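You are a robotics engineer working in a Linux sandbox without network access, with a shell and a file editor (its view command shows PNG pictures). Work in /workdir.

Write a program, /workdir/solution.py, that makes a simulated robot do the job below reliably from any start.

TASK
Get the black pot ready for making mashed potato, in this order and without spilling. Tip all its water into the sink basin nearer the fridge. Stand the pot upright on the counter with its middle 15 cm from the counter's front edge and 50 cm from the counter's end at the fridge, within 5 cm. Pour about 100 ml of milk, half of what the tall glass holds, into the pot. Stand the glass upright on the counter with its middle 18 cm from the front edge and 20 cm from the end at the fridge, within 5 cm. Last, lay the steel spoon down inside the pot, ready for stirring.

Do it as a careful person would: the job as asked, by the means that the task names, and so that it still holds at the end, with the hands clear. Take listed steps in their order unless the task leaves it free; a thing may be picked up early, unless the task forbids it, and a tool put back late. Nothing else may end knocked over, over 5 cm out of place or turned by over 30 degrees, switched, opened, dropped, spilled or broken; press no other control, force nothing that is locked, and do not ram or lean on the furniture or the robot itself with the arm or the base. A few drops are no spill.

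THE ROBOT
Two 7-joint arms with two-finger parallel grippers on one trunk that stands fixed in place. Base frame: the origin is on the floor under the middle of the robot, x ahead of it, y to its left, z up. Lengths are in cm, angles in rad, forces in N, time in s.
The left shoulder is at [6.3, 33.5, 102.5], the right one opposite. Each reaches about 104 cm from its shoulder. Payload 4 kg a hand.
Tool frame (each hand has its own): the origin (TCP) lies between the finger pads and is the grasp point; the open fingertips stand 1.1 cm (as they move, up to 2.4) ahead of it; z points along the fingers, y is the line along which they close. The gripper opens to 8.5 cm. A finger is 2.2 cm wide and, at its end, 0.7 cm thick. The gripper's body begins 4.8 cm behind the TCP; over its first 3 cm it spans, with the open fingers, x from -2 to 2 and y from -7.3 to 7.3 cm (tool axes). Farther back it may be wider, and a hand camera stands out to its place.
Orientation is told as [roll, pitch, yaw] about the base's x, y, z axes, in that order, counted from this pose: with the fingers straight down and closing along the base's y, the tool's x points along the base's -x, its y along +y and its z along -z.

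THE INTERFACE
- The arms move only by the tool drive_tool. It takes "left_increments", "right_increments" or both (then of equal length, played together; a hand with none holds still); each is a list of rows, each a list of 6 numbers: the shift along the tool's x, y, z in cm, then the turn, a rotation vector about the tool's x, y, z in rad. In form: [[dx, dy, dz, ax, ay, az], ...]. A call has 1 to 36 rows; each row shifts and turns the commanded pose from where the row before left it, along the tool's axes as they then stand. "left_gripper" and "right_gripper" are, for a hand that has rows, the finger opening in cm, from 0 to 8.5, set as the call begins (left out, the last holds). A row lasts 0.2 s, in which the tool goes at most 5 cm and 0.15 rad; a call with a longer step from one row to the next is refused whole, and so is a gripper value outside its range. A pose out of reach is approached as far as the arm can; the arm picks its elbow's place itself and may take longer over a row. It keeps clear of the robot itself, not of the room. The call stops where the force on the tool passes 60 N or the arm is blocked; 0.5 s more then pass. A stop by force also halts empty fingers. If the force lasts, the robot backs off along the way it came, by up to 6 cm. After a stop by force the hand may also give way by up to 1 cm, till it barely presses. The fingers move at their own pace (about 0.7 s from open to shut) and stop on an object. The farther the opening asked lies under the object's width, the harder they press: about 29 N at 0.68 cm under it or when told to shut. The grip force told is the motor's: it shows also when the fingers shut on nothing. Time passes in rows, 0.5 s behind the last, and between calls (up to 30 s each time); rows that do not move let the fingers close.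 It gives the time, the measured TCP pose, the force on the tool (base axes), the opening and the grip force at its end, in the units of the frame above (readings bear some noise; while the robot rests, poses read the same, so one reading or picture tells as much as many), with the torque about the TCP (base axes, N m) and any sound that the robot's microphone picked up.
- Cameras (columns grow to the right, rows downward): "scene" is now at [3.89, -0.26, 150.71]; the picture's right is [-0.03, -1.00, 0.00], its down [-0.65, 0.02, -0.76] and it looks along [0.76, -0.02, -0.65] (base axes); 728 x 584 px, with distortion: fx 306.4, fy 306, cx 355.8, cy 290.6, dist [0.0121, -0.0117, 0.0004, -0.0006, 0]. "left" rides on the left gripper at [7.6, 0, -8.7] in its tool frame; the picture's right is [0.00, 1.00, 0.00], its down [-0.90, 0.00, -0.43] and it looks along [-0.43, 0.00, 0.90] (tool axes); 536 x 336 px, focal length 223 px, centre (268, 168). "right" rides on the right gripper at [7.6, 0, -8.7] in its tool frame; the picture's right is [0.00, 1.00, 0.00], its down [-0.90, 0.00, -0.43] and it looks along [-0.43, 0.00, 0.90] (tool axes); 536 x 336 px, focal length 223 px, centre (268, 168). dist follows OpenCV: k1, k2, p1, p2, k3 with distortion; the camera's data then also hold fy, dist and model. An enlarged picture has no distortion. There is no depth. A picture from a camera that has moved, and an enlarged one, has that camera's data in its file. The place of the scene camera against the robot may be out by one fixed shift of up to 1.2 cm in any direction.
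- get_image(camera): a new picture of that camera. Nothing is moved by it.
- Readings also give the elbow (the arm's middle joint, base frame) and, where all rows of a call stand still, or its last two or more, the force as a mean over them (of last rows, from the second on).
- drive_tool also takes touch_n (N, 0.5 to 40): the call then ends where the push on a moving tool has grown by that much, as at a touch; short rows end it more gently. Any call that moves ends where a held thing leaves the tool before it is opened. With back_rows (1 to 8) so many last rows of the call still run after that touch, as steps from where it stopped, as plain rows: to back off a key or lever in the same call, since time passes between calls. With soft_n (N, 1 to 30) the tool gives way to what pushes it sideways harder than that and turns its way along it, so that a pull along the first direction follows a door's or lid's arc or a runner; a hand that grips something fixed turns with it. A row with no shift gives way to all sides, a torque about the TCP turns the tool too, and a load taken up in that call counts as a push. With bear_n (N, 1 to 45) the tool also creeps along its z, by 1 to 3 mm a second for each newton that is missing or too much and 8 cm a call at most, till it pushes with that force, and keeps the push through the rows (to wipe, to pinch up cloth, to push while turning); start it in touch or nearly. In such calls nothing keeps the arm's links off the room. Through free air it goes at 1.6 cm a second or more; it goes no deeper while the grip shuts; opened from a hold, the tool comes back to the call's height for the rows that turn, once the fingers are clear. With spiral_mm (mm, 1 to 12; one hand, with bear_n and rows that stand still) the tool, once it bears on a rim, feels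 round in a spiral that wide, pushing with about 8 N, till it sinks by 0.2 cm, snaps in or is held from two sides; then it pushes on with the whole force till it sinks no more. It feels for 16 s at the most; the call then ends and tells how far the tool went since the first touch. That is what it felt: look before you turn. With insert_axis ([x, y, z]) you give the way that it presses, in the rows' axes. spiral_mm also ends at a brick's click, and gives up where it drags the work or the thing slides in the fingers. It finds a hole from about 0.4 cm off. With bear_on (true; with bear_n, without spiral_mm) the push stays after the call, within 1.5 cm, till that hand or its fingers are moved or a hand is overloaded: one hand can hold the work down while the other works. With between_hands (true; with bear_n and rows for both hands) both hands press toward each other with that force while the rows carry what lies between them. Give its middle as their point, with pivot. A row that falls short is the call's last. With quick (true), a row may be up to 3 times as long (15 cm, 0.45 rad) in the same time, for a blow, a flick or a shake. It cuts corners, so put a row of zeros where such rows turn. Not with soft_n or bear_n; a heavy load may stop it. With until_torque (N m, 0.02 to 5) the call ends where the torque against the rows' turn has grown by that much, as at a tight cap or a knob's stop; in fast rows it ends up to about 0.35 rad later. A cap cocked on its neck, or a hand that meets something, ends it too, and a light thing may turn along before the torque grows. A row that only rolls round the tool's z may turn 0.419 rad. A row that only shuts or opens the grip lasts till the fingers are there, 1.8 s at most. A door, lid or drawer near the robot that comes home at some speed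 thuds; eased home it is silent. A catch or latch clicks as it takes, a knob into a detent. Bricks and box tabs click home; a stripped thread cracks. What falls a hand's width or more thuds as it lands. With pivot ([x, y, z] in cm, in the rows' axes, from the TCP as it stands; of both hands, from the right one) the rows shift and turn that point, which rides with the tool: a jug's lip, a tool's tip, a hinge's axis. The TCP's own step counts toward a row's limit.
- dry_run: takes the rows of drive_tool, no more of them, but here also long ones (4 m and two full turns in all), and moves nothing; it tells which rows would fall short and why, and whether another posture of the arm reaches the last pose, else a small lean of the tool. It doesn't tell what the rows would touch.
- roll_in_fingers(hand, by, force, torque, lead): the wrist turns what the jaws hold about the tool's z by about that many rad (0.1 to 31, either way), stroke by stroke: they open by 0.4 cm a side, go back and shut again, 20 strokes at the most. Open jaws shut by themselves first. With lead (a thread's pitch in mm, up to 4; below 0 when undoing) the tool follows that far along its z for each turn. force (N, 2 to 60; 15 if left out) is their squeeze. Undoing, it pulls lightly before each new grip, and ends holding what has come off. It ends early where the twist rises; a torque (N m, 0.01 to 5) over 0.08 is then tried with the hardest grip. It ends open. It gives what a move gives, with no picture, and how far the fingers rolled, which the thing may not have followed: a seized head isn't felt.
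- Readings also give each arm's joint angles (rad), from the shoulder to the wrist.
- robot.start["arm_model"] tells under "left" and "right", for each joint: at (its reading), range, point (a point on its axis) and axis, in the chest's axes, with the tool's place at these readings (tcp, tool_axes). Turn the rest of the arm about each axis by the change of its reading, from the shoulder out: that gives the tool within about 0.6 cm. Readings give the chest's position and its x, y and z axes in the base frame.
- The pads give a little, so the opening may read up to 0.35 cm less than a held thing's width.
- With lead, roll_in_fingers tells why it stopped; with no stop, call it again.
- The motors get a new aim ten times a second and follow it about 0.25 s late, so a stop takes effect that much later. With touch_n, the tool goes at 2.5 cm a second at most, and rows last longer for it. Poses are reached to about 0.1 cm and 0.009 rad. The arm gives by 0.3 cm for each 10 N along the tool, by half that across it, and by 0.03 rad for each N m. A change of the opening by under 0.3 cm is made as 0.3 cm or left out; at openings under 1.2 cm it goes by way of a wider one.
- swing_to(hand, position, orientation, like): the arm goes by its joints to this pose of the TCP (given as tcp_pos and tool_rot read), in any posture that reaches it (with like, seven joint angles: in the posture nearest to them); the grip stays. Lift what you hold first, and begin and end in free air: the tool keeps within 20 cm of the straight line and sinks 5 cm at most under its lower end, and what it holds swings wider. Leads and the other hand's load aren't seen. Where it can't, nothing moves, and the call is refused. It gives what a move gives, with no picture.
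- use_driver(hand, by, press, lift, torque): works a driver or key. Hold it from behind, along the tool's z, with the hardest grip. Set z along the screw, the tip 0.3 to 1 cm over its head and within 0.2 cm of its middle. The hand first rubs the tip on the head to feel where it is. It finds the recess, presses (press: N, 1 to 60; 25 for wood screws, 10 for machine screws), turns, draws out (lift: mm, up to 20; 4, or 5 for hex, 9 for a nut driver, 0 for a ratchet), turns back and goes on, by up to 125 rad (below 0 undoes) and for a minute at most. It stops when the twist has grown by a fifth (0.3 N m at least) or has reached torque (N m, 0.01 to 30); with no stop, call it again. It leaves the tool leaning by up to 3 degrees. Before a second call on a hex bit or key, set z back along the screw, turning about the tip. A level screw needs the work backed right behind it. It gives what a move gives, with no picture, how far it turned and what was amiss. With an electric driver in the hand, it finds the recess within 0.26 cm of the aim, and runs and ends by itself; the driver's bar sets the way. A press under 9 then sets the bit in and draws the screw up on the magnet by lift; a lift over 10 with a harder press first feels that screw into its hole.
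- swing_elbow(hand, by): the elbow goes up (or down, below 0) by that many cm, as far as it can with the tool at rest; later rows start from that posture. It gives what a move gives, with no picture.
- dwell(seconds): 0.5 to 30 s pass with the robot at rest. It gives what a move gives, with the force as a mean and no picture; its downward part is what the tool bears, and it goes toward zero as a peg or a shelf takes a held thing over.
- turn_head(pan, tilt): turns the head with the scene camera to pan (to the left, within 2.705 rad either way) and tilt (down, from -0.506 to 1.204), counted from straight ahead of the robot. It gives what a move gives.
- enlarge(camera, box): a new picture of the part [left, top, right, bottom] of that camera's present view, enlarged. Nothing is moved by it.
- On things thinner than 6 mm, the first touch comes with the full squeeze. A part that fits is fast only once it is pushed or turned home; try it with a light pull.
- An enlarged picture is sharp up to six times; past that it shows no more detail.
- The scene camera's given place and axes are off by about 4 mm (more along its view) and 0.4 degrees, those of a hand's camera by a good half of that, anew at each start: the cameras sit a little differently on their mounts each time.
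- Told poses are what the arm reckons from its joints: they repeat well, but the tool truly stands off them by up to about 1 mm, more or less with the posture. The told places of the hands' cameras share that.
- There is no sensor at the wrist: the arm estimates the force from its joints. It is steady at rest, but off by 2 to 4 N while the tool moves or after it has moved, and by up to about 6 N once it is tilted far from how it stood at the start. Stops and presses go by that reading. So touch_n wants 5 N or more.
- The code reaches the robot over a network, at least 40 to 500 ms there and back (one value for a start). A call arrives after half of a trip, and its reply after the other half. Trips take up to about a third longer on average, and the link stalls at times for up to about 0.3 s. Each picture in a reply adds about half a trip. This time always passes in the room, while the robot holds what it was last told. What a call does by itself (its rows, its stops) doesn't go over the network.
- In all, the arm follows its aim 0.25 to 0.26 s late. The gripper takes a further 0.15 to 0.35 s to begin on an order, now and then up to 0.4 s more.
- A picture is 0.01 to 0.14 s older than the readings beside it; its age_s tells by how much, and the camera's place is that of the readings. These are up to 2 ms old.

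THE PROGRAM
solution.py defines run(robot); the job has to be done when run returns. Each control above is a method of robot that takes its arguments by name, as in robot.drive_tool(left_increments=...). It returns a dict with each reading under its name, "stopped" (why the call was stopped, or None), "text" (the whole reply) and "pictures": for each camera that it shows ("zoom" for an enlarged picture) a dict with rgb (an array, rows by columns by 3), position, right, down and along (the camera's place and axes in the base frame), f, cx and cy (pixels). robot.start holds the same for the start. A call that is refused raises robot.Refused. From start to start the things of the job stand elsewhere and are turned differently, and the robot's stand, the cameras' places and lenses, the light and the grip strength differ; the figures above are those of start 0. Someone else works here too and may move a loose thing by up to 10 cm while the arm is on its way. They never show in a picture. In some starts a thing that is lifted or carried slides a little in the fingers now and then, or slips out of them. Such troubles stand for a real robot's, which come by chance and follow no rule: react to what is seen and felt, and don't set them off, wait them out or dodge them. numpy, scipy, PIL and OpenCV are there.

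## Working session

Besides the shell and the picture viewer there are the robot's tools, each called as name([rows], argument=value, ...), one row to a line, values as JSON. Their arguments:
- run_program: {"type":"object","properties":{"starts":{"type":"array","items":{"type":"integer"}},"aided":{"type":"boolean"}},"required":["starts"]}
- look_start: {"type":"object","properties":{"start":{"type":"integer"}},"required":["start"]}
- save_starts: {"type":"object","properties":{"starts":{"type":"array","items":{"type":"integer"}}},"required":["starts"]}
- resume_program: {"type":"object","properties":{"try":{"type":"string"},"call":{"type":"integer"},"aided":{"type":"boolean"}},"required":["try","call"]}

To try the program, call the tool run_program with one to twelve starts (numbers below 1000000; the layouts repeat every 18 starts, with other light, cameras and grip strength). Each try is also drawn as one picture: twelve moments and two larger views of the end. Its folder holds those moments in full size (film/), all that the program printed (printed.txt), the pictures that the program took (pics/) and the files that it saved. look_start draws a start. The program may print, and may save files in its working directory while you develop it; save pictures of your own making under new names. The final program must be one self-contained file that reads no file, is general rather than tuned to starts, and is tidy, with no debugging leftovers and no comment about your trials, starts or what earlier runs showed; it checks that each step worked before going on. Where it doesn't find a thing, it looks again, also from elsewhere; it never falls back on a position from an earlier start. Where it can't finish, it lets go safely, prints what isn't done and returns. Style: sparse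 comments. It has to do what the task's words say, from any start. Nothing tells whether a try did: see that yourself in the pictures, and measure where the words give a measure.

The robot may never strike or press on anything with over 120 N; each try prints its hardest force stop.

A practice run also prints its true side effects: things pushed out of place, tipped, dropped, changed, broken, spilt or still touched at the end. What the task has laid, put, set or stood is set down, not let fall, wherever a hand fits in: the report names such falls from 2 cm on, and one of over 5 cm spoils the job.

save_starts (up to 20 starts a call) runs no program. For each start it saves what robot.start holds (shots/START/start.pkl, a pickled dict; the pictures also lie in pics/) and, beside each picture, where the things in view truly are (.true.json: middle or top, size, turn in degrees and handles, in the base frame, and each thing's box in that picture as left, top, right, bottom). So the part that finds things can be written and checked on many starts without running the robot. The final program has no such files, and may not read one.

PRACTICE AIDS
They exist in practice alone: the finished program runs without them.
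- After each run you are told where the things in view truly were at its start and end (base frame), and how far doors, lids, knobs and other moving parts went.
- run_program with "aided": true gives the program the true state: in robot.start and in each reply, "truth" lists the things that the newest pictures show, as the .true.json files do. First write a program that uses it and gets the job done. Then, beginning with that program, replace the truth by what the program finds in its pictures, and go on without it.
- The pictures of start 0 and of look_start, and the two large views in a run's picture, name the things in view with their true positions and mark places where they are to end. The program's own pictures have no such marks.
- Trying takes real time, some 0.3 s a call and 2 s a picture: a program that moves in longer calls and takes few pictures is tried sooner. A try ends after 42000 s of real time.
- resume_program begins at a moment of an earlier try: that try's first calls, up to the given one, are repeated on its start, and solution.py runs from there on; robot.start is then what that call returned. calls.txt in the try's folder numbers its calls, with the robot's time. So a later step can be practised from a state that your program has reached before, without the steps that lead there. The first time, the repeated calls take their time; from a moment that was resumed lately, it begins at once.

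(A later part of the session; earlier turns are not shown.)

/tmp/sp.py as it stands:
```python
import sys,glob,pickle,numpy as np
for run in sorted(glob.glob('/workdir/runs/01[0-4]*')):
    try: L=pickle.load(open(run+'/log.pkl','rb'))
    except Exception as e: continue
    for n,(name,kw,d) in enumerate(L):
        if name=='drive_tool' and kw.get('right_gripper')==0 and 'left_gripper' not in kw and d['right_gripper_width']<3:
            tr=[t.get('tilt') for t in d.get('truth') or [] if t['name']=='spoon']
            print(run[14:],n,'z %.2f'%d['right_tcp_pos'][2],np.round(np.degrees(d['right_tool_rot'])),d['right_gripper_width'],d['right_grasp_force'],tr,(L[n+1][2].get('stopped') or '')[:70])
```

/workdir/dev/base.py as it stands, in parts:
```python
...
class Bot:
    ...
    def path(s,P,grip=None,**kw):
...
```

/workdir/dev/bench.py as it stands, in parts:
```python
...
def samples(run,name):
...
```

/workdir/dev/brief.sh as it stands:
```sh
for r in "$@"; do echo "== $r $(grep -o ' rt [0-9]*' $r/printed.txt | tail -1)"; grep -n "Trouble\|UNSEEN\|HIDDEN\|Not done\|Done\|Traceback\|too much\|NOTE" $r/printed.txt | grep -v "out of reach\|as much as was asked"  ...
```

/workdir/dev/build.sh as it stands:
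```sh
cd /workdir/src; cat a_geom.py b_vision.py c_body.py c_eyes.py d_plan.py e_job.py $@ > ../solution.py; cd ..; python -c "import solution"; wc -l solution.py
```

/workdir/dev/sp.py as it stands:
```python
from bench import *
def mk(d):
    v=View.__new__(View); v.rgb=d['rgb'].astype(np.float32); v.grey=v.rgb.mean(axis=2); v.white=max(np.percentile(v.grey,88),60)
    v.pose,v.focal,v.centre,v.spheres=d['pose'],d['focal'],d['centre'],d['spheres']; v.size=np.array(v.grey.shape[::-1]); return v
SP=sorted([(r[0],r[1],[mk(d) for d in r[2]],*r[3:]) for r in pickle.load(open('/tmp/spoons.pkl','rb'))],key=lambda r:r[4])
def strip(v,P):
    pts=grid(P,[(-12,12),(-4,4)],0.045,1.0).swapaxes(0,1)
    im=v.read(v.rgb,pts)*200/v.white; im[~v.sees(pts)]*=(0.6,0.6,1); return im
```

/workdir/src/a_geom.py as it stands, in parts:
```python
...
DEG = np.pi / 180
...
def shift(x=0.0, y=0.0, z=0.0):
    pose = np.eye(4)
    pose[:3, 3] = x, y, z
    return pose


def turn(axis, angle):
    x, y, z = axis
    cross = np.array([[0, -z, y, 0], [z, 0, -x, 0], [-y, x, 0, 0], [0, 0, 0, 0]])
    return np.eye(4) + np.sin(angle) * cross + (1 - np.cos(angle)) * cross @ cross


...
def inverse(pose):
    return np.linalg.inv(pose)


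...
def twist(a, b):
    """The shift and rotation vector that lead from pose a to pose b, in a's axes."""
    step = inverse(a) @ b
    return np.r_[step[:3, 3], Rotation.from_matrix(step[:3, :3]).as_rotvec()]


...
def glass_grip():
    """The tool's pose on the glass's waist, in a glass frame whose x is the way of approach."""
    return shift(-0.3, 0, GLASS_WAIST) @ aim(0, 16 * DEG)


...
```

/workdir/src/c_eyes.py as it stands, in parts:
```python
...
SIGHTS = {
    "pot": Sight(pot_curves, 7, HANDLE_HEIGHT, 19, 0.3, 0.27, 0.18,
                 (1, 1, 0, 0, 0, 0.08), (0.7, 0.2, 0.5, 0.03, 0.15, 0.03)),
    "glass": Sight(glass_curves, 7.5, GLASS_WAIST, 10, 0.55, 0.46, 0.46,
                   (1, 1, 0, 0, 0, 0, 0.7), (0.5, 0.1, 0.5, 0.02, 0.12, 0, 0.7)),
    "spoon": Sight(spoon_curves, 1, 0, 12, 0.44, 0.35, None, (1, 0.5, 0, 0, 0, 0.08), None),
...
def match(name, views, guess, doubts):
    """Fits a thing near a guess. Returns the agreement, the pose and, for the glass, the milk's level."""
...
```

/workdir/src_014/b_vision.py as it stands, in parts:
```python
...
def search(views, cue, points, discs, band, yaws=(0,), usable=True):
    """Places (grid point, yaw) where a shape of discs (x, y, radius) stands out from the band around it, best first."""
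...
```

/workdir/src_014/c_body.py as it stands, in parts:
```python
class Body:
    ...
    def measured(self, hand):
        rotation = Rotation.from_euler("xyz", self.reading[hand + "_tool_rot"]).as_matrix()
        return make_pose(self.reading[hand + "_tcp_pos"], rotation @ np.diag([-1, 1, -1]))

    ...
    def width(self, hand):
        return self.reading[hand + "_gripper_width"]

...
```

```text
truly, at the end (base frame, cm): black pot middle [50.5, -3.2, 96.8], turned -156.0 degrees; far sink bowl middle [69.3, 41.8, 83.0], turned 180.0 degrees; sink counter middle [70.1, 54.9, 94.6], turned 180.0 degrees; tall glass middle [53.3, -32.8, 99.0], turned 14.0 degrees; counter beside the fridge top [57.0, -31.0, 91.5], turned 180.0 degrees; spoon middle [50.7, -3.3, 92.8], turned 83.0 degrees; pink dishcloth middle [41.7, 54.7, 92.8], its own corners [[45.3, 59.4, 92.2], [44.8, 59.7, 92.6], [43.4, 61.2, 92.6], [45.3, 59.6, 93.7]], 28% lying open
truly, parts that move: dishwasher program dial turns from 0 (shut) to 240 (open) degrees: 0 at the start, 0 to 0 on the way, 0 at the end; dishwasher power button slides from 0 (shut) to 2 (open) mm: -0 at the start, -0 to -0 on the way, -0 at the end; dishwasher start button slides from 0 (shut) to 2 (open) mm: -0 at the start, -0 to -0 on the way, -0 at the end; tap spout turns from -60 (shut) to 60 (open) degrees: 14 at the start, 14 to 14 on the way, 14 at the end; tap lever turns from 0 (shut) to 70 (open) degrees: 0 at the start, 0 to 0 on the way, 0 at the end; soap pump slides from 0 (shut) to 13 (open) mm: -0 at the start, -0 to -0 on the way, -0 at the end
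234, 475, 402]
SEEN pot  3 a 0.72 [50.33 -3.15 96.8 ] yaw 23.6 tilt 0.0 moved 0.22 
166 enlarge left [340, 20, 453, 90]
167 enlarge right [215, 106, 354, 193]
168 enlarge scene [444, 264, 551, 350]
SEEN glass  3 a 0.85 [ 53.22 -32.74  99.  ] yaw -23.9 tilt 0.0 moved 0.02 level 8.07 203 ml
Done.
                                                                                                                                                                                                                                                                                                                                                                                                                                                                                                                                                                                                                                                                                                                                                                                                                                                                                                                                                                                                                                                                                                                                                                                                                                                                                                                                                                                                                                                                                                                                                                                                                                                                                                                                                                                                                                                                                                                                                                                                                                                                                                                                                                                        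                                                                                                end

start 123: the program ran to its end; ended at 295 s after 168 calls; force stops 0; side effects: none; picture: runs/015_start123/film.png
truly, at the start (base frame, cm): black pot middle [45.6, 9.5, 96.8], turned -163.0 degrees; far sink bowl middle [64.3, 46.8, 83.0], turned 180.0 degrees; sink counter middle [65.1, 59.9, 94.6], turned 180.0 degrees; tall glass middle [47.1, -19.1, 99.0], turned -33.0 degrees; spoon middle [50.4, -40.0, 92.4], turned -7.0 degrees; dishwasher program dial middle [34.5, -10.0, 79.5], turned to 0.0 degrees (shut 0.0, open 240.0); colander middle [70.3, 6.5, 98.5], turned -148.0 degrees
truly, at the end (base frame, cm): black pot middle [45.5, 4.5, 96.8], turned -156.0 degrees; far sink bowl middle [64.3, 46.8, 83.0], turned 180.0 degrees; sink counter middle [65.1, 59.9, 94.6], turned 180.0 degrees; tall glass middle [50.2, -27.8, 99.0], turned -41.0 degrees; counter beside the fridge top [52.0, -26.0, 91.5], turned 180.0 degrees; spoon middle [45.1, 4.5, 92.8], turned -10.0 degrees; pink dishcloth middle [36.7, 59.7, 92.8], its own corners [[40.3, 64.4, 92.2], [39.8, 64.7, 92.6], [38.4, 66.2, 92.6], [40.4, 64.6, 93.7]], 28% lying open
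truly, parts that move: dishwasher program dial turns from 0 (shut) to 240 (open) degrees: 0 at the start, 0 to 0 on the way, 0 at the end; dishwasher power button slides from 0 (shut) to 2 (open) mm: -0 at the start, -0 to -0 on the way, -0 at the end; dishwasher start button slides from 0 (shut) to 2 (open) mm: -0 at the start, -0 to -0 on the way, -0 at the end; tap spout turns from -60 (shut) to 60 (open) degrees: 14 at the start, 14 to 14 on the way, 14 at the end; tap lever turns from 0 (shut) to 70 (open) degrees: 0 at the start, 0 to 0 on the way, 0 at the end
29, 464, 449]
SEEN pot  3 a 0.67 [45.42  4.56 96.8 ] yaw 24.1 tilt 0.0 moved 0.11 
166 enlarge left [336, 31, 454, 105]
167 enlarge right [189, 109, 329, 196]
168 enlarge scene [437, 262, 575, 372]
SEEN glass  3 a 0.86 [ 50.21 -27.51  99.  ] yaw -28.0 tilt 0.0 moved 0.04 level 8.09 204 ml
Done.
                                                                                                                                                                                                                                                                                                                                                                                                                                                                                                                                                                                                                                                                                                                                                                                                                                                                                                                                                                                                                                                                                                                                                                                                                                                                                                                                                                                                                                                                                                                                                                                         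                                                                                                                                                                                                                                                                                                                                                                                                                                                                                                                                                                                                                                                                                               end

start 124: the program ran to its end; ended at 221 s after 168 calls; force stops 0; side effects: none; picture: runs/015_start124/film.png
truly, at the start (base frame, cm): black pot middle [50.6, 4.5, 96.8], turned -163.0 degrees; far sink bowl middle [69.3, 41.8, 83.0], turned 180.0 degrees; sink counter middle [70.1, 54.9, 94.6], turned 180.0 degrees; tall glass middle [65.1, -29.1, 99.0], turned -35.0 degrees; counter beside the fridge top [57.0, -31.0, 91.5], turned 180.0 degrees; spoon middle [53.0, -50.5, 92.4], turned 7.0 degrees
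truly, at the end (base frame, cm): black pot middle [50.5, -3.2, 96.8], turned -179.0 degrees; far sink bowl middle [69.3, 41.8, 83.0], turned 180.0 degrees; sink counter middle [70.1, 54.9, 94.6], turned 180.0 degrees; tall glass middle [55.4, -33.0, 99.0], turned -51.0 degrees; counter beside the fridge top [57.0, -31.0, 91.5], turned 180.0 degrees; spoon middle [50.0, -3.9, 92.8], turned 48.0 degrees; pink dishcloth middle [41.7, 54.7, 92.8], its own corners [[45.3, 59.4, 92.2], [44.8, 59.7, 92.6], [43.4, 61.2, 92.6], [45.3, 59.6, 93.7]], 28% lying open
truly, parts that move: dishwasher program dial turns from 0 (shut) to 240 (open) degrees: 0 at the start, 0 to 0 on the way, 0 at the end; dishwasher power button slides from 0 (shut) to 2 (open) mm: -0 at the start, -0 to -0 on the way, -0 at the end; dishwasher start button slides from 0 (shut) to 2 (open) mm: -0 at the start, -0 to -0 on the way, -0 at the end; tap spout turns from -60 (shut) to 60 (open) degrees: 14 at the start, 14 to 14 on the way, 14 at the end; tap lever turns from 0 (shut) to 70 (open) degrees: 0 at the start, 0 to 0 on the way, 0 at the end; soap pump slides from 0 (shut) to 13 (open) mm: -0 at the start, -0 to -0 on the way, -0 at the end
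, 217, 496, 416]
SEEN pot  3 a 0.55 [50.55 -3.5  96.8 ] yaw 0.6 tilt 0.0 moved 0.13 
166 enlarge left [334, 16, 444, 86]
167 enlarge right [221, 99, 358, 185]
168 enlarge scene [458, 246, 582, 346]
SEEN glass  3 a 0.85 [ 55.5  -33.19  99.  ] yaw -16.1 tilt 0.0 moved 0.01 level 8.06 203 ml
Done.
                                                                                                                                                                                                                                                                                                                                                                                                                                                                                                                                                                                                                                                                                                                                                                                                                                                                                                                                                                                                                                                                                                                                                                                                                                                                                                                                                                                                                                                                                                                                                                                                                                                                                                                                                                                                                                                                                                                                                                                                                                                                                                                                                                                        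                                                                                                end

start 137: the program ran to its end; ended at 246 s after 178 calls; force stops 0; side effects: none; picture: runs/015_start137/film.png
truly, at the start (base frame, cm): black pot middle [50.6, 4.5, 96.8], turned -163.0 degrees; far sink bowl middle [69.3, 41.8, 83.0], turned 180.0 degrees; sink counter middle [70.1, 54.9, 94.6], turned 180.0 degrees; tall glass middle [41.9, -23.3, 99.0], turned -111.0 degrees; counter beside the fridge top [57.0, -31.0, 91.5], turned 180.0 degrees; spoon middle [57.2, -47.2, 92.4], turned -36.0 degrees; dishwasher program dial middle [39.5, -15.0, 79.5], turned to 0.0 degrees (shut 0.0, open 240.0)
truly, at the end (base frame, cm): black pot middle [50.7, -1.7, 96.8], turned -173.0 degrees; far sink bowl middle [69.3, 41.8, 83.0], turned 180.0 degrees; sink counter middle [70.1, 54.9, 94.6], turned 180.0 degrees; tall glass middle [55.5, -32.8, 99.0], turned -90.0 degrees; counter beside the fridge top [57.0, -31.0, 91.5], turned 180.0 degrees; spoon middle [50.8, -1.3, 92.8], turned -39.0 degrees; pink dishcloth middle [41.7, 54.7, 92.8], its own corners [[45.3, 59.4, 92.2], [44.8, 59.7, 92.6], [43.4, 61.2, 92.6], [45.3, 59.6, 93.7]], 28% lying open
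truly, parts that move: dishwasher program dial turns from 0 (shut) to 240 (open) degrees: 0 at the start, 0 to 0 on the way, 0 at the end; dishwasher power button slides from 0 (shut) to 2 (open) mm: -0 at the start, -0 to -0 on the way, -0 at the end; dishwasher start button slides from 0 (shut) to 2 (open) mm: -0 at the start, -0 to -0 on the way, -0 at the end; tap spout turns from -60 (shut) to 60 (open) degrees: 14 at the start, 14 to 14 on the way, 14 at the end; tap lever turns from 0 (shut) to 70 (open) degrees: 0 at the start, 0 to 0 on the way, 0 at the end; soap pump slides from 0 (shut) to 13 (open) mm: -0 at the start, -0 to -0 on the way, -0 at the end
, 217, 484, 414]
SEEN pot  3 a 0.68 [50.98 -1.66 96.8 ] yaw 6.6 tilt 0.0 moved 0.15 
176 enlarge left [334, 16, 445, 85]
177 enlarge right [221, 97, 357, 182]
178 enlarge scene [454, 247, 578, 346]
SEEN glass  3 a 0.84 [ 55.82 -32.85  99.  ] yaw -20.1 tilt 0.0 moved 0.02 level 8.07 203 ml
Done.
                                                                                                                                                                                                                                                                                                                                                                                                                                                                                                                                                                                                                                                                                                                                                                                                                                                                                                                                                                                                                                                                                                                                                                                                                                                                                                                                                                                                                                                                                    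                                                                                                                                                                                                                                                                                                                                                                                                                                                                                                                                                                                                                                                                                                                                                                                                    end

start 140: the program ran to its end; ended at 257 s after 167 calls; force stops 0; side effects: none; picture: runs/015_start140/film.png
truly, at the start (base frame, cm): black pot middle [50.6, 4.5, 96.8], turned -163.0 degrees; far sink bowl middle [69.3, 41.8, 83.0], turned 180.0 degrees; sink counter middle [70.1, 54.9, 94.6], turned 180.0 degrees; tall glass middle [50.5, -26.2, 99.0], turned 22.0 degrees; spoon middle [67.0, -34.3, 92.4], turned 86.0 degrees; dishwasher program dial middle [39.5, -15.0, 79.5], turned to 0.0 degrees (shut 0.0, open 240.0); dishwasher power button middle [40.4, -9.0, 78.9], slid to -0.0 (shut 0.0, open 0.2)
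truly, at the end (base frame, cm): black pot middle [50.4, -2.0, 96.8], turned -156.0 degrees; far sink bowl middle [69.3, 41.8, 83.0], turned 180.0 degrees; sink counter middle [70.1, 54.9, 94.6], turned 180.0 degrees; tall glass middle [53.7, -33.2, 99.0], turned 21.0 degrees; counter beside the fridge top [57.0, -31.0, 91.5], turned 180.0 degrees; spoon middle [50.1, -3.1, 92.8], turned 123.0 degrees; pink dishcloth middle [41.7, 54.7, 92.8], its own corners [[45.3, 59.4, 92.2], [44.8, 59.7, 92.6], [43.4, 61.2, 92.6], [45.3, 59.6, 93.7]], 28% lying open
truly, parts that move: dishwasher program dial turns from 0 (shut) to 240 (open) degrees: 0 at the start, 0 to 0 on the way, 0 at the end; dishwasher power button slides from 0 (shut) to 2 (open) mm: -0 at the start, -0 to -0 on the way, -0 at the end; dishwasher start button slides from 0 (shut) to 2 (open) mm: -0 at the start, -0 to -0 on the way, -0 at the end; tap spout turns from -60 (shut) to 60 (open) degrees: 14 at the start, 14 to 14 on the way, 14 at the end; tap lever turns from 0 (shut) to 70 (open) degrees: 0 at the start, 0 to 0 on the way, 0 at the end
221, 499, 432]
SEEN pot  3 a 0.61 [50.33 -1.89 96.8 ] yaw 23.6 tilt 0.0 moved 0.31 
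165 enlarge left [340, 18, 452, 89]
166 enlarge right [220, 104, 358, 191]
167 enlarge scene [467, 256, 602, 364]
SEEN glass  3 a 0.84 [ 53.71 -33.23  99.  ] yaw -20.0 tilt 0.0 moved 0.03 level 8.08 204 ml
Done.
                                                                                                                                                                                                                                                                                                                                                                                                                                                                                                                                                                                                                                                                                                                                                                                                                                                                                                                                                                                                                                                                                                                                                                                                                                                                                                                                                                                                                                                                                                                                                                                                                                                                                                                                                                                                                                                                                                                                                                                                                                                                                                                                                                                                                                                                            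            end

start 142: the program ran to its end; ended at 296 s after 181 calls; force stops 0; side effects: none; picture: runs/015_start142/film.png
truly, at the start (base frame, cm): black pot middle [50.6, 4.5, 96.8], turned -163.0 degrees; far sink bowl middle [69.2, 41.8, 83.0], turned -180.0 degrees; sink counter middle [70.1, 54.9, 94.6], turned -180.0 degrees; tall glass middle [65.1, -29.1, 99.0], turned -35.0 degrees; counter beside the fridge top [57.0, -31.0, 91.5], turned -180.0 degrees; spoon middle [53.0, -50.5, 92.4], turned 7.0 degrees; dishwasher program dial middle [39.5, -15.0, 79.5], turned to 0.0 degrees (shut 0.0, open 240.0)
truly, at the end (base frame, cm): black pot middle [50.4, -2.8, 96.8], turned 175.0 degrees; far sink bowl middle [69.2, 41.8, 83.0], turned -180.0 degrees; sink counter middle [70.1, 54.9, 94.6], turned -180.0 degrees; tall glass middle [55.2, -32.5, 99.0], turned -48.0 degrees; counter beside the fridge top [57.0, -31.0, 91.5], turned -180.0 degrees; spoon middle [49.3, -3.7, 92.8], turned 52.0 degrees; pink dishcloth middle [41.7, 54.7, 92.8], its own corners [[45.3, 59.5, 92.2], [44.7, 59.7, 92.6], [43.3, 61.3, 92.6], [45.3, 59.6, 93.7]], 28% lying open
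truly, parts that move: dishwasher program dial turns from 0 (shut) to 240 (open) degrees: 0 at the start, 0 to 0 on the way, 0 at the end; dishwasher power button slides from 0 (shut) to 2 (open) mm: -0 at the start, -0 to -0 on the way, -0 at the end; dishwasher start button slides from 0 (shut) to 2 (open) mm: -0 at the start, -0 to -0 on the way, -0 at the end; tap spout turns from -60 (shut) to 60 (open) degrees: 14 at the start, 14 to 14 on the way, 14 at the end; tap lever turns from 0 (shut) to 70 (open) degrees: 0 at the start, 0 to 0 on the way, 0 at the end; soap pump slides from 0 (shut) to 13 (open) mm: -0 at the start, -0 to -0 on the way, -0 at the end
 216, 498, 424]
SEEN pot  3 a 0.69 [50.37 -2.58 96.8 ] yaw -4.9 tilt 0.0 moved 0.33 
179 enlarge left [333, 16, 445, 87]
180 enlarge right [215, 98, 352, 183]
181 enlarge scene [459, 247, 589, 351]
SEEN glass  3 a 0.86 [ 55.27 -32.19  99.  ] yaw -15.8 tilt 0.0 moved 0.03 level 8.06 203 ml
Done.
                                                                                                                                                                                                                                                                                                                                                                                                                                                                                                                                                                                                                                                                                                                                                                                                                                                                                                                                                                                                                                                                                                                                                                                                                                                                                                                                                                                                                                                                                    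                                                                                                                                                                                                                                                                                                                                                                                                                                                                                                                                                                                                                                                                                                                                                                                                    end

start 143: the program ran to its end; ended at 221 s after 168 calls; force stops 0; side effects: none; picture: runs/015_start143/film.png
truly, at the start (base frame, cm): black pot middle [50.6, 4.5, 96.8], turned -163.0 degrees; far sink bowl middle [69.3, 41.8, 83.0], turned 180.0 degrees; sink counter middle [70.1, 54.9, 94.6], turned 180.0 degrees; tall glass middle [41.7, -30.6, 99.0], turned -56.0 degrees; counter beside the fridge top [57.0, -31.0, 91.5], turned 180.0 degrees; spoon middle [46.1, -49.2, 92.4], turned 158.0 degrees
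truly, at the end (base frame, cm): black pot middle [50.6, -2.7, 96.8], turned -179.0 degrees; far sink bowl middle [69.3, 41.8, 83.0], turned 180.0 degrees; sink counter middle [70.1, 54.9, 94.6], turned 180.0 degrees; tall glass middle [55.7, -32.7, 99.0], turned -27.0 degrees; counter beside the fridge top [57.0, -31.0, 91.5], turned 180.0 degrees; spoon middle [50.5, -2.7, 92.8], turned -167.0 degrees; pink dishcloth middle [41.7, 54.7, 92.8], its own corners [[45.3, 59.4, 92.2], [44.8, 59.7, 92.6], [43.4, 61.2, 92.6], [45.3, 59.6, 93.7]], 28% lying open
truly, parts that move: dishwasher power button slides from 0 (shut) to 2 (open) mm: -0 at the start, -0 to -0 on the way, -0 at the end; dishwasher program dial turns from 0 (shut) to 240 (open) degrees: 0 at the start, 0 to 0 on the way, 0 at the end; dishwasher start button slides from 0 (shut) to 2 (open) mm: -0 at the start, -0 to -0 on the way, -0 at the end; tap spout turns from -60 (shut) to 60 (open) degrees: 14 at the start, 14 to 14 on the way, 14 at the end; tap lever turns from 0 (shut) to 70 (open) degrees: 0 at the start, 0 to 0 on the way, 0 at the end; soap pump slides from 0 (shut) to 13 (open) mm: -0 at the start, -0 to -0 on the way, -0 at the end
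, 224, 483, 408]
SEEN pot  3 a 0.67 [50.56 -2.61 96.8 ] yaw 0.5 tilt 0.0 moved 0.11 
166 enlarge left [333, 15, 445, 85]
167 enlarge right [220, 97, 355, 182]
168 enlarge scene [449, 250, 564, 343]
SEEN glass  3 a 0.84 [ 55.85 -32.63  99.  ] yaw -15.8 tilt 0.0 moved 0.02 level 8.08 204 ml
Done.
                                                                                                                                                                                                                                                                                                                                                                                                                                                                                                                                                                                                                                                                                                                                                                                                                                                                                                                                                                                                                                                                                                                                                                                                                                                                                                                                                                                                                                                                                                                                                                                                                                                                                                                                                                                                                                                                                                                                                                                                                                                                                                                                                                                        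                                                                                                end
```

```bash
cd /workdir; bash dev/brief.sh runs/015_*; sed -i "s/01\[0-4\]/015/" /tmp/sp.py; python /tmp/sp.py; for r in runs/015_*; do grep "SEEN spoon" $r/printed.txt | tail -1; done
```

```text
== runs/015_start109  rt 1528
268:UNSEEN spoon  3 a 0.12 [ 54.74 -46.97  92.4 ] yaw -151.7 tilt 0.0 moved 0.50 
269:Trouble while trying to lay the spoon in the pot: the spoon is not where it was seen before
283:UNSEEN spoon  3 a 0.16 [ 54.81 -47.1   92.4 ] yaw -152.1 tilt 0.0 moved 0.48 
362:Done.
== runs/015_start110  rt 1521
316:Done.
== runs/015_start112  rt 1598
277:   NOTE stopped in row 8 (right hand): the held thing left the tool; the commanded pose is now the measured one
279:Trouble while trying to lay the spoon in the pot: stopped in row 8 (right hand): the held thing left the tool; the commanded pose is now the measu
294:UNSEEN spoon  3 a 0.36 [ 55.56 -45.37  92.4 ] yaw -11.9 tilt 0.0 moved 0.59 
371:Done.
== runs/015_start114  rt 1868
110:UNSEEN glass  1 a 0.50 [ 67.81 -36.85  99.  ] yaw 0.0 tilt 0.0 moved 0.24 level 8.31 215 ml
114:HIDDEN glass
116:UNSEEN glass  1 a 0.50 [ 68.12 -36.97  99.  ] yaw 0.0 tilt 0.0 moved 0.33 level 8.29 214 ml
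118:UNSEEN glass  1 a 0.24 [ 63.2 -34.5  99. ] yaw 0.0 tilt 0.0 moved 0.76 level 3.68 59 ml
198:UNSEEN glass held 3 a 0.42 [ 67.94 -29.62 101.37] yaw 28.2 tilt 9.7 moved 2.09 level 8.08 204 ml
199:Trouble while trying to pour the milk into the pot: the glass was not seen in the fingers
430:   NOTE stopped in row 9 (right hand): the held thing left the tool; the commanded pose is now the measured one
432:Trouble while trying to lay the spoon in the pot: stopped in row 9 (right hand): the held thing left the tool; the commanded pose is now the measu
447:UNSEEN spoon  3 a 0.27 [ 46.83 -40.73  92.4 ] yaw 63.3 tilt 0.0 moved 2.00 
526:Done.
== runs/015_start119  rt 1676
315:Done.
== runs/015_start122  rt 1600
318:Done.
== runs/015_start123  rt 1583
318:Done.
== runs/015_start124  rt 1483
316:Done.
== runs/015_start137  rt 1553
310:UNSEEN spoon  3 a 0.36 [50.95 -1.43 92.4 ] yaw -37.3 tilt 0.0 moved 0.77 
316:UNSEEN spoon  2 a 0.20 [ 54.93 -40.47  92.4 ] yaw 95.5 tilt 0.0 moved 0.13 
319:UNSEEN spoon  2 a 0.23 [41.16 -6.81 92.4 ] yaw -83.8 tilt 0.0 moved 0.78 
323:UNSEEN spoon  3 a 0.27 [ 83.98 -35.98  92.4 ] yaw 72.0 tilt 0.0 moved 0.60 
332:Done.
== runs/015_start140  rt 1558
320:Done.
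== runs/015_start142  rt 1602
311:UNSEEN spoon  3 a 0.40 [49.59 -3.2  92.4 ] yaw 47.3 tilt 0.0 moved 3.48 
318:UNSEEN spoon  3 a 0.21 [ 42.73 -51.56  92.4 ] yaw 172.0 tilt 0.0 moved 1.01 
322:UNSEEN spoon  3 a 0.31 [ 56.92 -26.18  92.4 ] yaw -122.0 tilt 0.0 moved 0.26 
326:UNSEEN spoon  3 a 0.25 [ 43.99 -51.34  92.4 ] yaw 7.8 tilt 0.0 moved 0.45 
335:Done.
== runs/015_start143  rt 1556
320:Done.
015_start109 175 z 94.30 [   8.   20. -137.] 0.63 31.1 [2] 
015_start110 148 z 94.17 [  7.   0. 159.] 0.68 34.5 [6] 
015_start112 148 z 94.27 [ -1.  10. 170.] 0.68 23.0 [10] stopped in row 8 (right hand): the held thing left the tool; the comma
015_start112 180 z 94.09 [  0.  -0. 166.] 0.72 22.3 [8] 
015_start114 220 z 94.14 [   0.    0. -114.] 0.68 33.8 [4] stopped in row 9 (right hand): the held thing left the tool; the comma
015_start114 252 z 94.11 [  -0.   -0. -116.] 0.68 33.4 [6] 
015_start119 148 z 94.27 [  0.  10. 144.] 0.68 19.3 [0] 
015_start122 148 z 94.41 [  8.  20. -92.] 0.72 23.1 [10] 
015_start123 148 z 94.38 [ -7.  10. 172.] 0.69 34.2 [14] 
015_start124 148 z 94.53 [  21.   -9. -178.] 0.71 40.0 [4] 
015_start137 148 z 94.28 [ -0.  10. 144.] 0.68 28.9 [9] 
015_start140 147 z 94.50 [-16.  29.  78.] 0.65 30.9 [1] 
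015_start142 149 z 94.53 [  21.  -10. -177.] 0.65 24.8 [1] 
015_start143 148 z 94.17 [ 14.   0. 158.] 0.68 23.4 [2] 
SEEN spoon  3 a 0.48 [51.06 -2.99 92.4 ] yaw -145.6 tilt 0.0 moved 0.82 
SEEN spoon  3 a 0.52 [54.63 -2.49 92.4 ] yaw -134.1 tilt 0.0 moved 1.34 
SEEN spoon  3 a 0.45 [44.71 -2.64 92.4 ] yaw -30.3 tilt 0.0 moved 0.71 
SEEN spoon  3 a 0.60 [54.93 -3.31 92.4 ] yaw 59.3 tilt 0.0 moved 0.84 
SEEN spoon  3 a 0.64 [50.65 -3.22 92.4 ] yaw -39.6 tilt 0.0 moved 0.58 
SEEN spoon  3 a 0.50 [50.63 -3.07 92.4 ] yaw 81.3 tilt 0.0 moved 0.96 
SEEN spoon  3 a 0.50 [45.27  4.53 92.4 ] yaw -8.8 tilt 0.0 moved 1.01 
SEEN spoon  3 a 0.57 [49.98 -4.14 92.4 ] yaw 46.5 tilt 0.0 moved 3.42 
UNSEEN spoon  3 a 0.27 [ 83.98 -35.98  92.4 ] yaw 72.0 tilt 0.0 moved 0.60 
SEEN spoon  3 a 0.47 [50.05 -2.25 92.4 ] yaw 120.4 tilt 0.0 moved 2.46 
UNSEEN spoon  3 a 0.25 [ 43.99 -51.34  92.4 ] yaw 7.8 tilt 0.0 moved 0.45 
SEEN spoon  3 a 0.45 [50.92 -2.72 92.4 ] yaw -164.5 tilt 0.0 moved 0.68 
```

```bash
cd /workdir; sed -n 268,284p runs/015_start112/printed.txt | cut -c1-150; echo; sed -n 420,436p runs/015_start114/printed.txt | cut -c1-150; echo; sed -n 172,225p runs/015_start114/printed.txt | grep -v "enlarge\|get_image" | cut -c1-150
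```

```text
      r [56.36, -45.04, 94.05] F [-1.1, -0.1, 0.8] w 2.6 0.0 q [-0.23, 0.47, 0.02, 1.62, -0.04, 0.88, 0.09]
   NOTE stopped in row 10 (right hand): the force on the tool changed by as much as was asked; the commanded pose now lies on the row's line, as far a
147 drive_tool t 210.9 rt 1488 1 
      r [56.36, -45.03, 94.28] F [-0.2, 0.5, -0.5] w 2.6 0.0 q [-0.23, 0.47, 0.02, 1.61, -0.04, 0.88, 0.1]
148 drive_tool t 213.2 rt 1491 5 
      r [56.36, -45.02, 94.27] F [-0.3, 0.6, -0.5] w 0.68 23.0 q [-0.23, 0.47, 0.02, 1.61, -0.04, 0.88, 0.1]
   TRUE spoon [55.8, -45.0, 92.4] -12.0 10
149 drive_tool t 215.3 rt 1495 18 STOP stopped in row 8 (right hand): the held thing left the tool; the commanded pose is now the measured one
      r [56.28, -45.03, 101.89] F [-1.7, -0.4, 1.2] w 0.0 18.2 q [-0.23, 0.39, 0.03, 1.47, -0.04, 1.1, 0.09]
   NOTE stopped in row 8 (right hand): the held thing left the tool; the commanded pose is now the measured one
   TRUE spoon [53.8, -45.5, 92.4] -14.0 10
Trouble while trying to lay the spoon in the pot: stopped in row 8 (right hand): the held thing left the tool; the commanded pose is now the measured 
150 drive_tool t 217.6 rt 1498 5 
      r [56.28, -45.03, 101.9] F [-2.0, -0.4, 1.2] w 2.6 0.0 q [-0.23, 0.39, 0.03, 1.47, -0.04, 1.1, 0.09]
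   TRUE spoon [53.9, -45.3, 92.4] -14.0 0
151 drive_tool t 221.1 rt 1503 14 
      r [51.22, -45.05, 118.93] F [-1.2, -1.0, 0.8] w 2.6 0.1 q [-0.25, 0.25, 0.04, 1.12, -0.04, 1.59, 0.11]

218 drive_tool t 357.4 rt 1766 14 STOP stopped in row 11 (right hand): the force on the tool changed by as much as was asked; the commanded pose now l
      r [47.51, -38.33, 93.88] F [-0.5, -0.6, 1.9] w 2.6 0.0 q [-0.09, 0.37, 0.05, 1.76, -0.02, 1.0, 1.3]
   NOTE stopped in row 11 (right hand): the force on the tool changed by as much as was asked; the commanded pose now lies on the row's line, as far a
219 drive_tool t 358.3 rt 1767 1 
      r [47.48, -38.32, 94.14] F [1.1, -1.7, -0.6] w 2.6 0.0 q [-0.09, 0.37, 0.05, 1.76, -0.02, 1.01, 1.3]
220 drive_tool t 360.4 rt 1770 5 
      r [47.48, -38.32, 94.14] F [0.9, -1.4, -0.4] w 0.68 33.8 q [-0.09, 0.37, 0.05, 1.76, -0.02, 1.01, 1.3]
   TRUE spoon [47.1, -39.1, 92.4] 66.0 4
221 drive_tool t 362.8 rt 1773 18 STOP stopped in row 9 (right hand): the held thing left the tool; the commanded pose is now the measured one
      r [47.18, -38.2, 102.66] F [-0.9, 1.1, 0.8] w 0.0 27.4 q [-0.09, 0.27, 0.04, 1.6, -0.01, 1.26, 1.29]
   NOTE stopped in row 9 (right hand): the held thing left the tool; the commanded pose is now the measured one
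   TRUE spoon [45.8, -42.5, 92.4] 65.0 2
Trouble while trying to lay the spoon in the pot: stopped in row 9 (right hand): the held thing left the tool; the commanded pose is now the measured 
222 drive_tool t 365.1 rt 1776 5 
      r [47.17, -38.2, 102.65] F [-1.1, 1.2, 0.9] w 2.6 0.0 q [-0.09, 0.28, 0.04, 1.6, -0.01, 1.27, 1.29]
   TRUE spoon [45.8, -42.5, 92.4] 65.0 0
223 drive_tool t 368.6 rt 1781 14 

SEEN glass  2 a 0.85 [ 67.83 -37.36  99.  ] yaw -28.0 tilt 0.0 moved 0.11 level 8.04 202 ml
94 drive_tool t 119.4 rt 1285 1 
      r [61.39, -33.96, 95.56] F [-1.7, -1.3, 0.9] w 8.53 0.1 q [0.6, 0.69, 0.24, 2.3, -0.93, -1.07, 0.04]
95 drive_tool t 122.9 rt 1299 14 
      r [67.65, -37.25, 95.63] F [0.0, -1.3, -0.2] w 8.53 0.0 q [0.47, 0.73, 0.28, 2.14, -0.81, -0.95, 0.08]
SEEN glass  2 a 0.82 [ 67.78 -37.32  99.  ] yaw -28.0 tilt 0.0 moved 0.07 level 8.03 202 ml
98 drive_tool t 126.3 rt 1315 5 
      r [67.61, -37.22, 95.64] F [0.9, -0.2, -0.4] w 6.47 34.9 q [0.47, 0.73, 0.28, 2.14, -0.8, -0.96, 0.08]
   TRUE tall glass [67.7, -37.3, 99.0] 73.0 0
99 drive_tool t 129.7 rt 1323 13 
      r [67.67, -37.27, 108.63] F [-1.8, -1.4, -5.2] w 6.67 33.3 q [0.56, 0.41, 0.39, 2.05, -1.04, -0.7, 0.51]
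   TRUE tall glass [68.3, -37.5, 111.4] 74.0 18
ROOM to stand the glass aside 3.0
100 drive_tool t 136.6 rt 1379 25 
      r [67.11, -30.13, 108.49] F [0.2, -0.8, -5.4] w 6.67 34.1 q [-0.36, 0.4, -0.06, 2.04, 1.12, -0.85, -0.63]
   TRUE tall glass [67.7, -29.8, 111.3] 130.0 18
101 drive_tool t 139.5 rt 1384 11 
      r [67.13, -30.14, 98.56] F [-0.3, 0.9, -4.8] w 6.67 33.6 q [-0.34, 0.64, -0.04, 2.13, 0.92, -1.02, -0.3]
   TRUE tall glass [67.7, -29.9, 101.3] 130.0 18
   TRUE tall glass [67.7, -29.8, 101.4] 130.0 18
   TRUE tall glass [67.7, -29.8, 101.3] 130.0 18
UNSEEN glass held 3 a 0.42 [ 67.94 -29.62 101.37] yaw 28.2 tilt 9.7 moved 2.09 level 8.08 204 ml
Trouble while trying to pour the milk into the pot: the glass was not seen in the fingers
105 drive_tool t 149.2 rt 1422 36 
      r [67.66, -37.34, 104.23] F [0.1, 0.9, -5.3] w 6.67 34.3 q [0.5, 0.5, 0.31, 2.09, -0.95, -0.79, 0.36]
   TRUE tall glass [68.2, -37.6, 107.0] 74.0 18
106 drive_tool t 150.9 rt 1442 5 
      r [67.63, -37.25, 97.3] F [-1.1, -0.6, -3.2] w 6.67 33.8 q [0.46, 0.68, 0.27, 2.13, -0.83, -0.92, 0.14]
   TRUE tall glass [68.2, -37.5, 100.1] 74.0 18
107 drive_tool t 151.8 rt 1444 1 
      r [67.67, -37.24, 96.79] F [-1.0, -0.4, -1.8] w 6.67 33.8 q [0.46, 0.69, 0.27, 2.14, -0.83, -0.93, 0.13]
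   TRUE tall glass [68.2, -37.5, 99.6] 74.0 18
108 drive_tool t 153.6 rt 1447 22 STOP stopped in row 5 (right hand): the force on the tool changed by as much as was asked; the commanded pose now li
      r [67.6, -37.28, 96.77] F [-1.9, -0.9, -1.8] w 6.67 34.2 q [0.46, 0.69, 0.27, 2.14, -0.83, -0.94, 0.12]
   NOTE stopped in row 5 (right hand): the force on the tool changed by as much as was asked; the commanded pose now lies on the row's line, as far al
   TRUE tall glass [68.1, -37.5, 99.6] 74.0 18
109 drive_tool t 155.7 rt 1464 5 
      r [67.52, -37.24, 96.82] F [-2.6, 0.6, 1.7] w 8.53 0.1 q [0.46, 0.69, 0.27, 2.14, -0.83, -0.94, 0.12]
   TRUE tall glass [66.9, -37.3, 99.4] 74.0 9
110 drive_tool t 159.6 rt 1469 16 
      r [61.57, -34.06, 110.76] F [-0.4, -0.2, -1.5] w 8.53 0.1 q [0.66, 0.28, 0.31, 2.16, -1.23, -0.84, 0.66]
   TRUE tall glass [65.9, -36.6, 99.0] 74.0 0
111 drive_tool t 162.3 rt 1474 9 
      r [45.79, -13.5, 126.12] F [0.6, 0.0, -0.4] w 8.53 0.1 q [1.04, -0.18, -0.06, 2.16, -1.55, -1.06, 1.2]
112 swing_to t 172.2 rt 1486 0 
      r [29.99, -37.05, 132.8] F [0.9, 0.2, -0.7] w 8.53 0.1 q [-0.32, -0.52, 0.36, 1.61, -0.54, 1.52, 0.91]
```

```bash
cd /workdir; bash dev/build.sh; cat > /tmp/gl.py <<'E'
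import glob,re
for run in sorted(glob.glob('/workdir/runs/01[0-5]*')):
    out=[];true='-';w=''
    for l in open(run+'/printed.txt'):
        if 'TRUE tall glass' in l: true=l.split()[-1]
        m=re.search(r' ([lr]) \[.* w (6\.\d+|5\.\d+|7\.\d+) (\S+)',l)
        if m:
            w=m[1]+m[2]
            if not out: out.append(w+'/'+m[3])
        m=re.search(r'SEEN glass held \d a (\S+) .*tilt (\S+)',l)
        if m: out.append(f'{w} a{m[1]} {m[2]}({true})')
    print(run[14:],' | '.join(out))
E
python /tmp/gl.py | awk '{f=0; for(i=1;i<=NF;i++){ if($i ~ /\(/){split($i,a,"[()]"); if(a[1]>2.5||a[2]>2) f=1}} if(f) print; n++} END{print n}'
```

```text
1395 solution.py
010_start50 l6.52/36.9 | l6.52 a0.80 0.0(0) | l5.8 a0.87 0.3(1) | l5.76 a0.80 2.2(3)
012_start1010 l6.44/19.4 | l6.12 a0.71 2.7(-) | l5.88 a0.77 1.5(-) | l5.76 a0.80 4.6(-)
013_start104 l6.54/31.9 | l6.23 a0.88 0.9(0) | l5.93 a0.87 1.6(3) | l5.81 a0.77 3.3(4)
015_start114 r6.47/34.9 | r6.67 a0.42 9.7(18) | r6.53 a0.80 0.8(0) | l6.28 a0.81 0.5(0) | l6.12 a0.83 0.3(1) | l6.12 a0.78 0.5(1)
54
```

```bash
cd /workdir; cat dev/logpics.py; python dev/logpics.py 015_start114 /tmp/m.png 3 1 102 103 104 || python dev/logpics.py runs/015_start114 /tmp/m.png 3 1 102 103 104
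```

```text
import sys,pickle
from PIL import Image,ImageDraw
run,out,cols,scale=sys.argv[1],sys.argv[2],int(sys.argv[3]),float(sys.argv[4])
L=pickle.load(open(run+'/log.pkl','rb'))
ims=[]
for n in map(int,sys.argv[5:]):
    for k,c in L[n][2]['pictures'].items():
        i=Image.fromarray(c['rgb']); i=i.resize((int(i.width*scale),int(i.height*scale)),Image.LANCZOS); ImageDraw.Draw(i).text((3,3),f"{n} {L[n][1].get('camera',k)}",fill=(0,255,0)); ims.append(i)
w=max(i.width for i in ims)
rows=[ims[k:k+cols] for k in range(0,len(ims),cols)]
W=Image.new('RGB',(w*cols,sum(max(i.height for i in r) for r in rows))); y=0
for r in rows:
    for k,i in enumerate(r): W.paste(i,(w*k,y))
    y+=max(i.height for i in r)
W.save(out)Traceback (most recent call last):
  File "/workdir/dev/logpics.py", line 4, in <module>
    L=pickle.load(open(run+'/log.pkl','rb'))
                  ~~~~^^^^^^^^^^^^^^^^^^^^^
FileNotFoundError: [Errno 2] No such file or directory: '015_start114/log.pkl'
```

View /tmp/m.png

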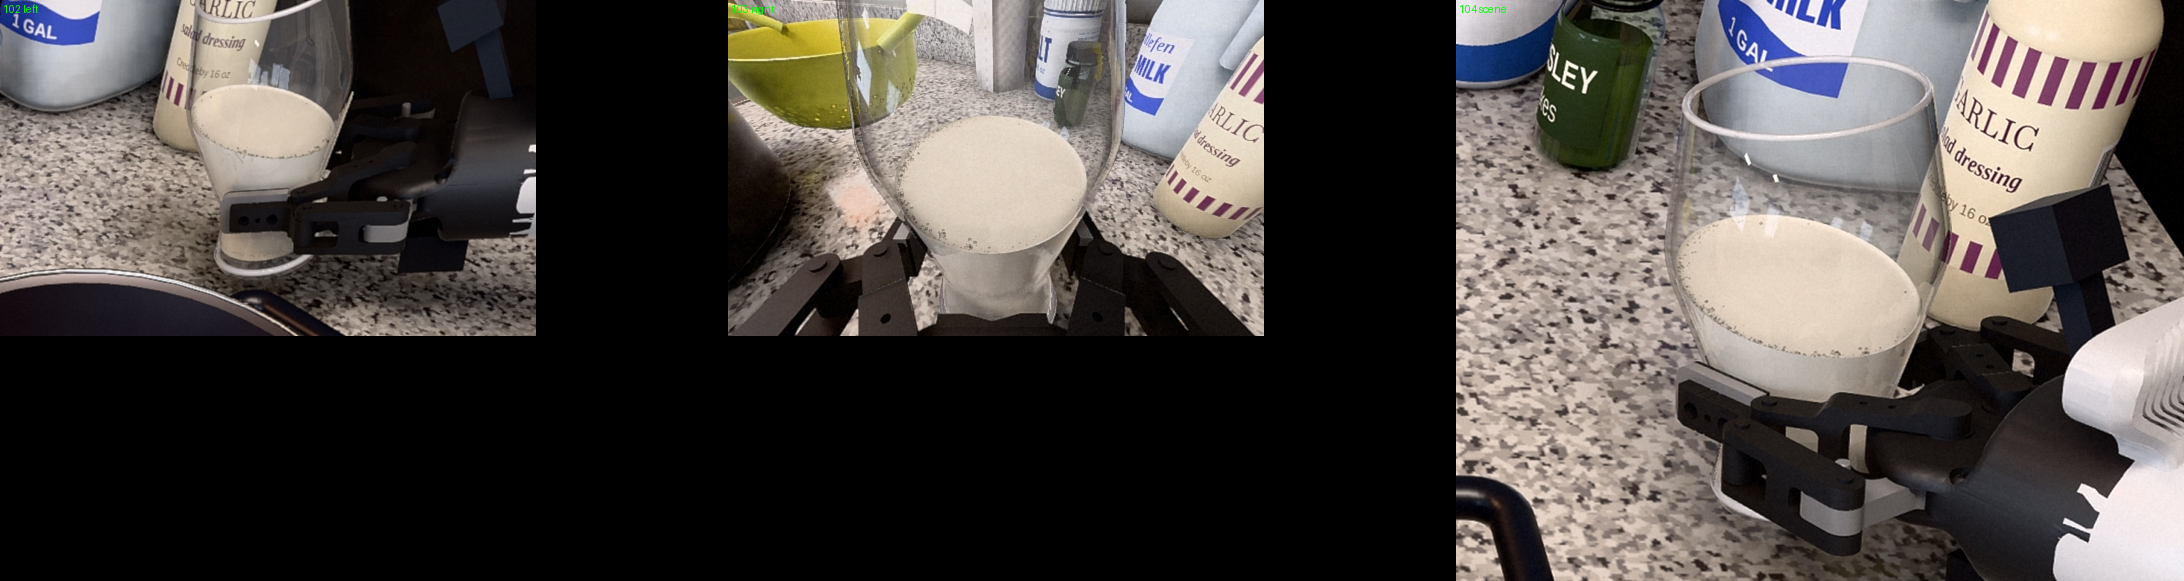

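```bash
cd /workdir/dev; cat > /tmp/tp.py <<'E'
import sys; sys.path.insert(0,'/workdir/dev')
from bench import *
for run in ('015_start114','015_start110','013_start104'):
  for r,ns,views,T,held in samples(run,'glass'):
    if not held: continue
    hand='right' if r.body.width('right')<7.5 else 'left'
    g=r.body.measured(hand)@inverse(glass_grip()); row=[]
    for p in np.arange(-.48,.5,.08):
        t=time.process_time()
        a,P,l=match('glass',views,g@shift(z=4.1)@turn(Y,p)@shift(z=-4.1),SIGHTS['glass'].held)
        row.append('%.2f:%3.0f'%(a,twist(g,P)[4]/DEG))
    print(run[-3:],ns[0],len(ns),' '.join(row),'%.1f'%(time.process_time()-t))
E
OMP_NUM_THREADS=1 python /tmp/tp.py
```

```text
114 102 3 0.17:-11 0.20:-10 0.30: -2 0.31: -2 0.34:  3 0.34:  3 0.41:  9 0.45: 10 0.78: 17 0.80: 18 0.80: 18 0.81: 18 0.81: 18 0.5
114 141 3 0.27:-11 0.30:-10 0.78:  0 0.80:  0 0.80:  0 0.80:  0 0.80:  1 0.79:  1 0.79:  1 0.78:  1 0.78:  1 0.78:  1 0.38: 10 0.6
114 172 3 0.41:-10 0.41:-10 0.81: -1 0.81: -1 0.81: -1 0.81: -1 0.81: -1 0.81: -0 0.82: -0 0.82: -0 0.82: -0 0.80: -0 0.32:  9 0.5
114 182 3 0.25:-34 0.44:-10 0.83: -1 0.83: -1 0.83: -1 0.83: -1 0.83: -1 0.83: -1 0.83: -0 0.83: -0 0.83: -0 0.82: -0 0.39:  7 0.5
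114 187 3 0.10:-23 0.76: -0 0.76: -0 0.76: -0 0.76: -0 0.76: -0 0.76: -0 0.76:  0 0.76:  0 0.76:  0 0.76:  0 0.49: 12 0.48: 12 0.6
110 100 3 0.23:-33 0.87:  0 0.87:  0 0.87:  0 0.87:  0 0.87:  0 0.87:  0 0.87:  0 0.87:  0 0.86:  0 0.86:  1 0.86:  1 0.85:  1 0.5
110 110 3 0.23:-34 0.87:  0 0.87:  0 0.87:  0 0.87:  0 0.88:  0 0.88:  0 0.87:  0 0.87:  0 0.87:  0 0.87:  0 0.86:  1 0.80:  1 0.5
110 115 3 0.54: -5 0.58: -4 0.80:  1 0.80:  1 0.80:  1 0.80:  1 0.80:  1 0.80:  1 0.80:  1 0.80:  1 0.80:  1 0.80:  2 0.48: 16 0.5
104 99 3 0.44: -8 0.88: -1 0.88: -1 0.88: -1 0.88: -1 0.88: -1 0.88: -1 0.88: -1 0.88: -1 0.88: -1 0.87: -1 0.43: 10 0.41: 11 0.5
104 109 3 0.23:-33 0.86: -1 0.87: -0 0.87: -0 0.87: -0 0.87: -0 0.87: -0 0.87: -0 0.87: -0 0.87: -0 0.87: -0 0.86: -0 0.39: 10 0.5
104 114 3 0.17:-27 0.17:-25 0.17:-23 0.76:  3 0.76:  3 0.76:  3 0.76:  3 0.76:  3 0.76:  3 0.76:  3 0.76:  3 0.63:  7 0.42: 11 0.5
```

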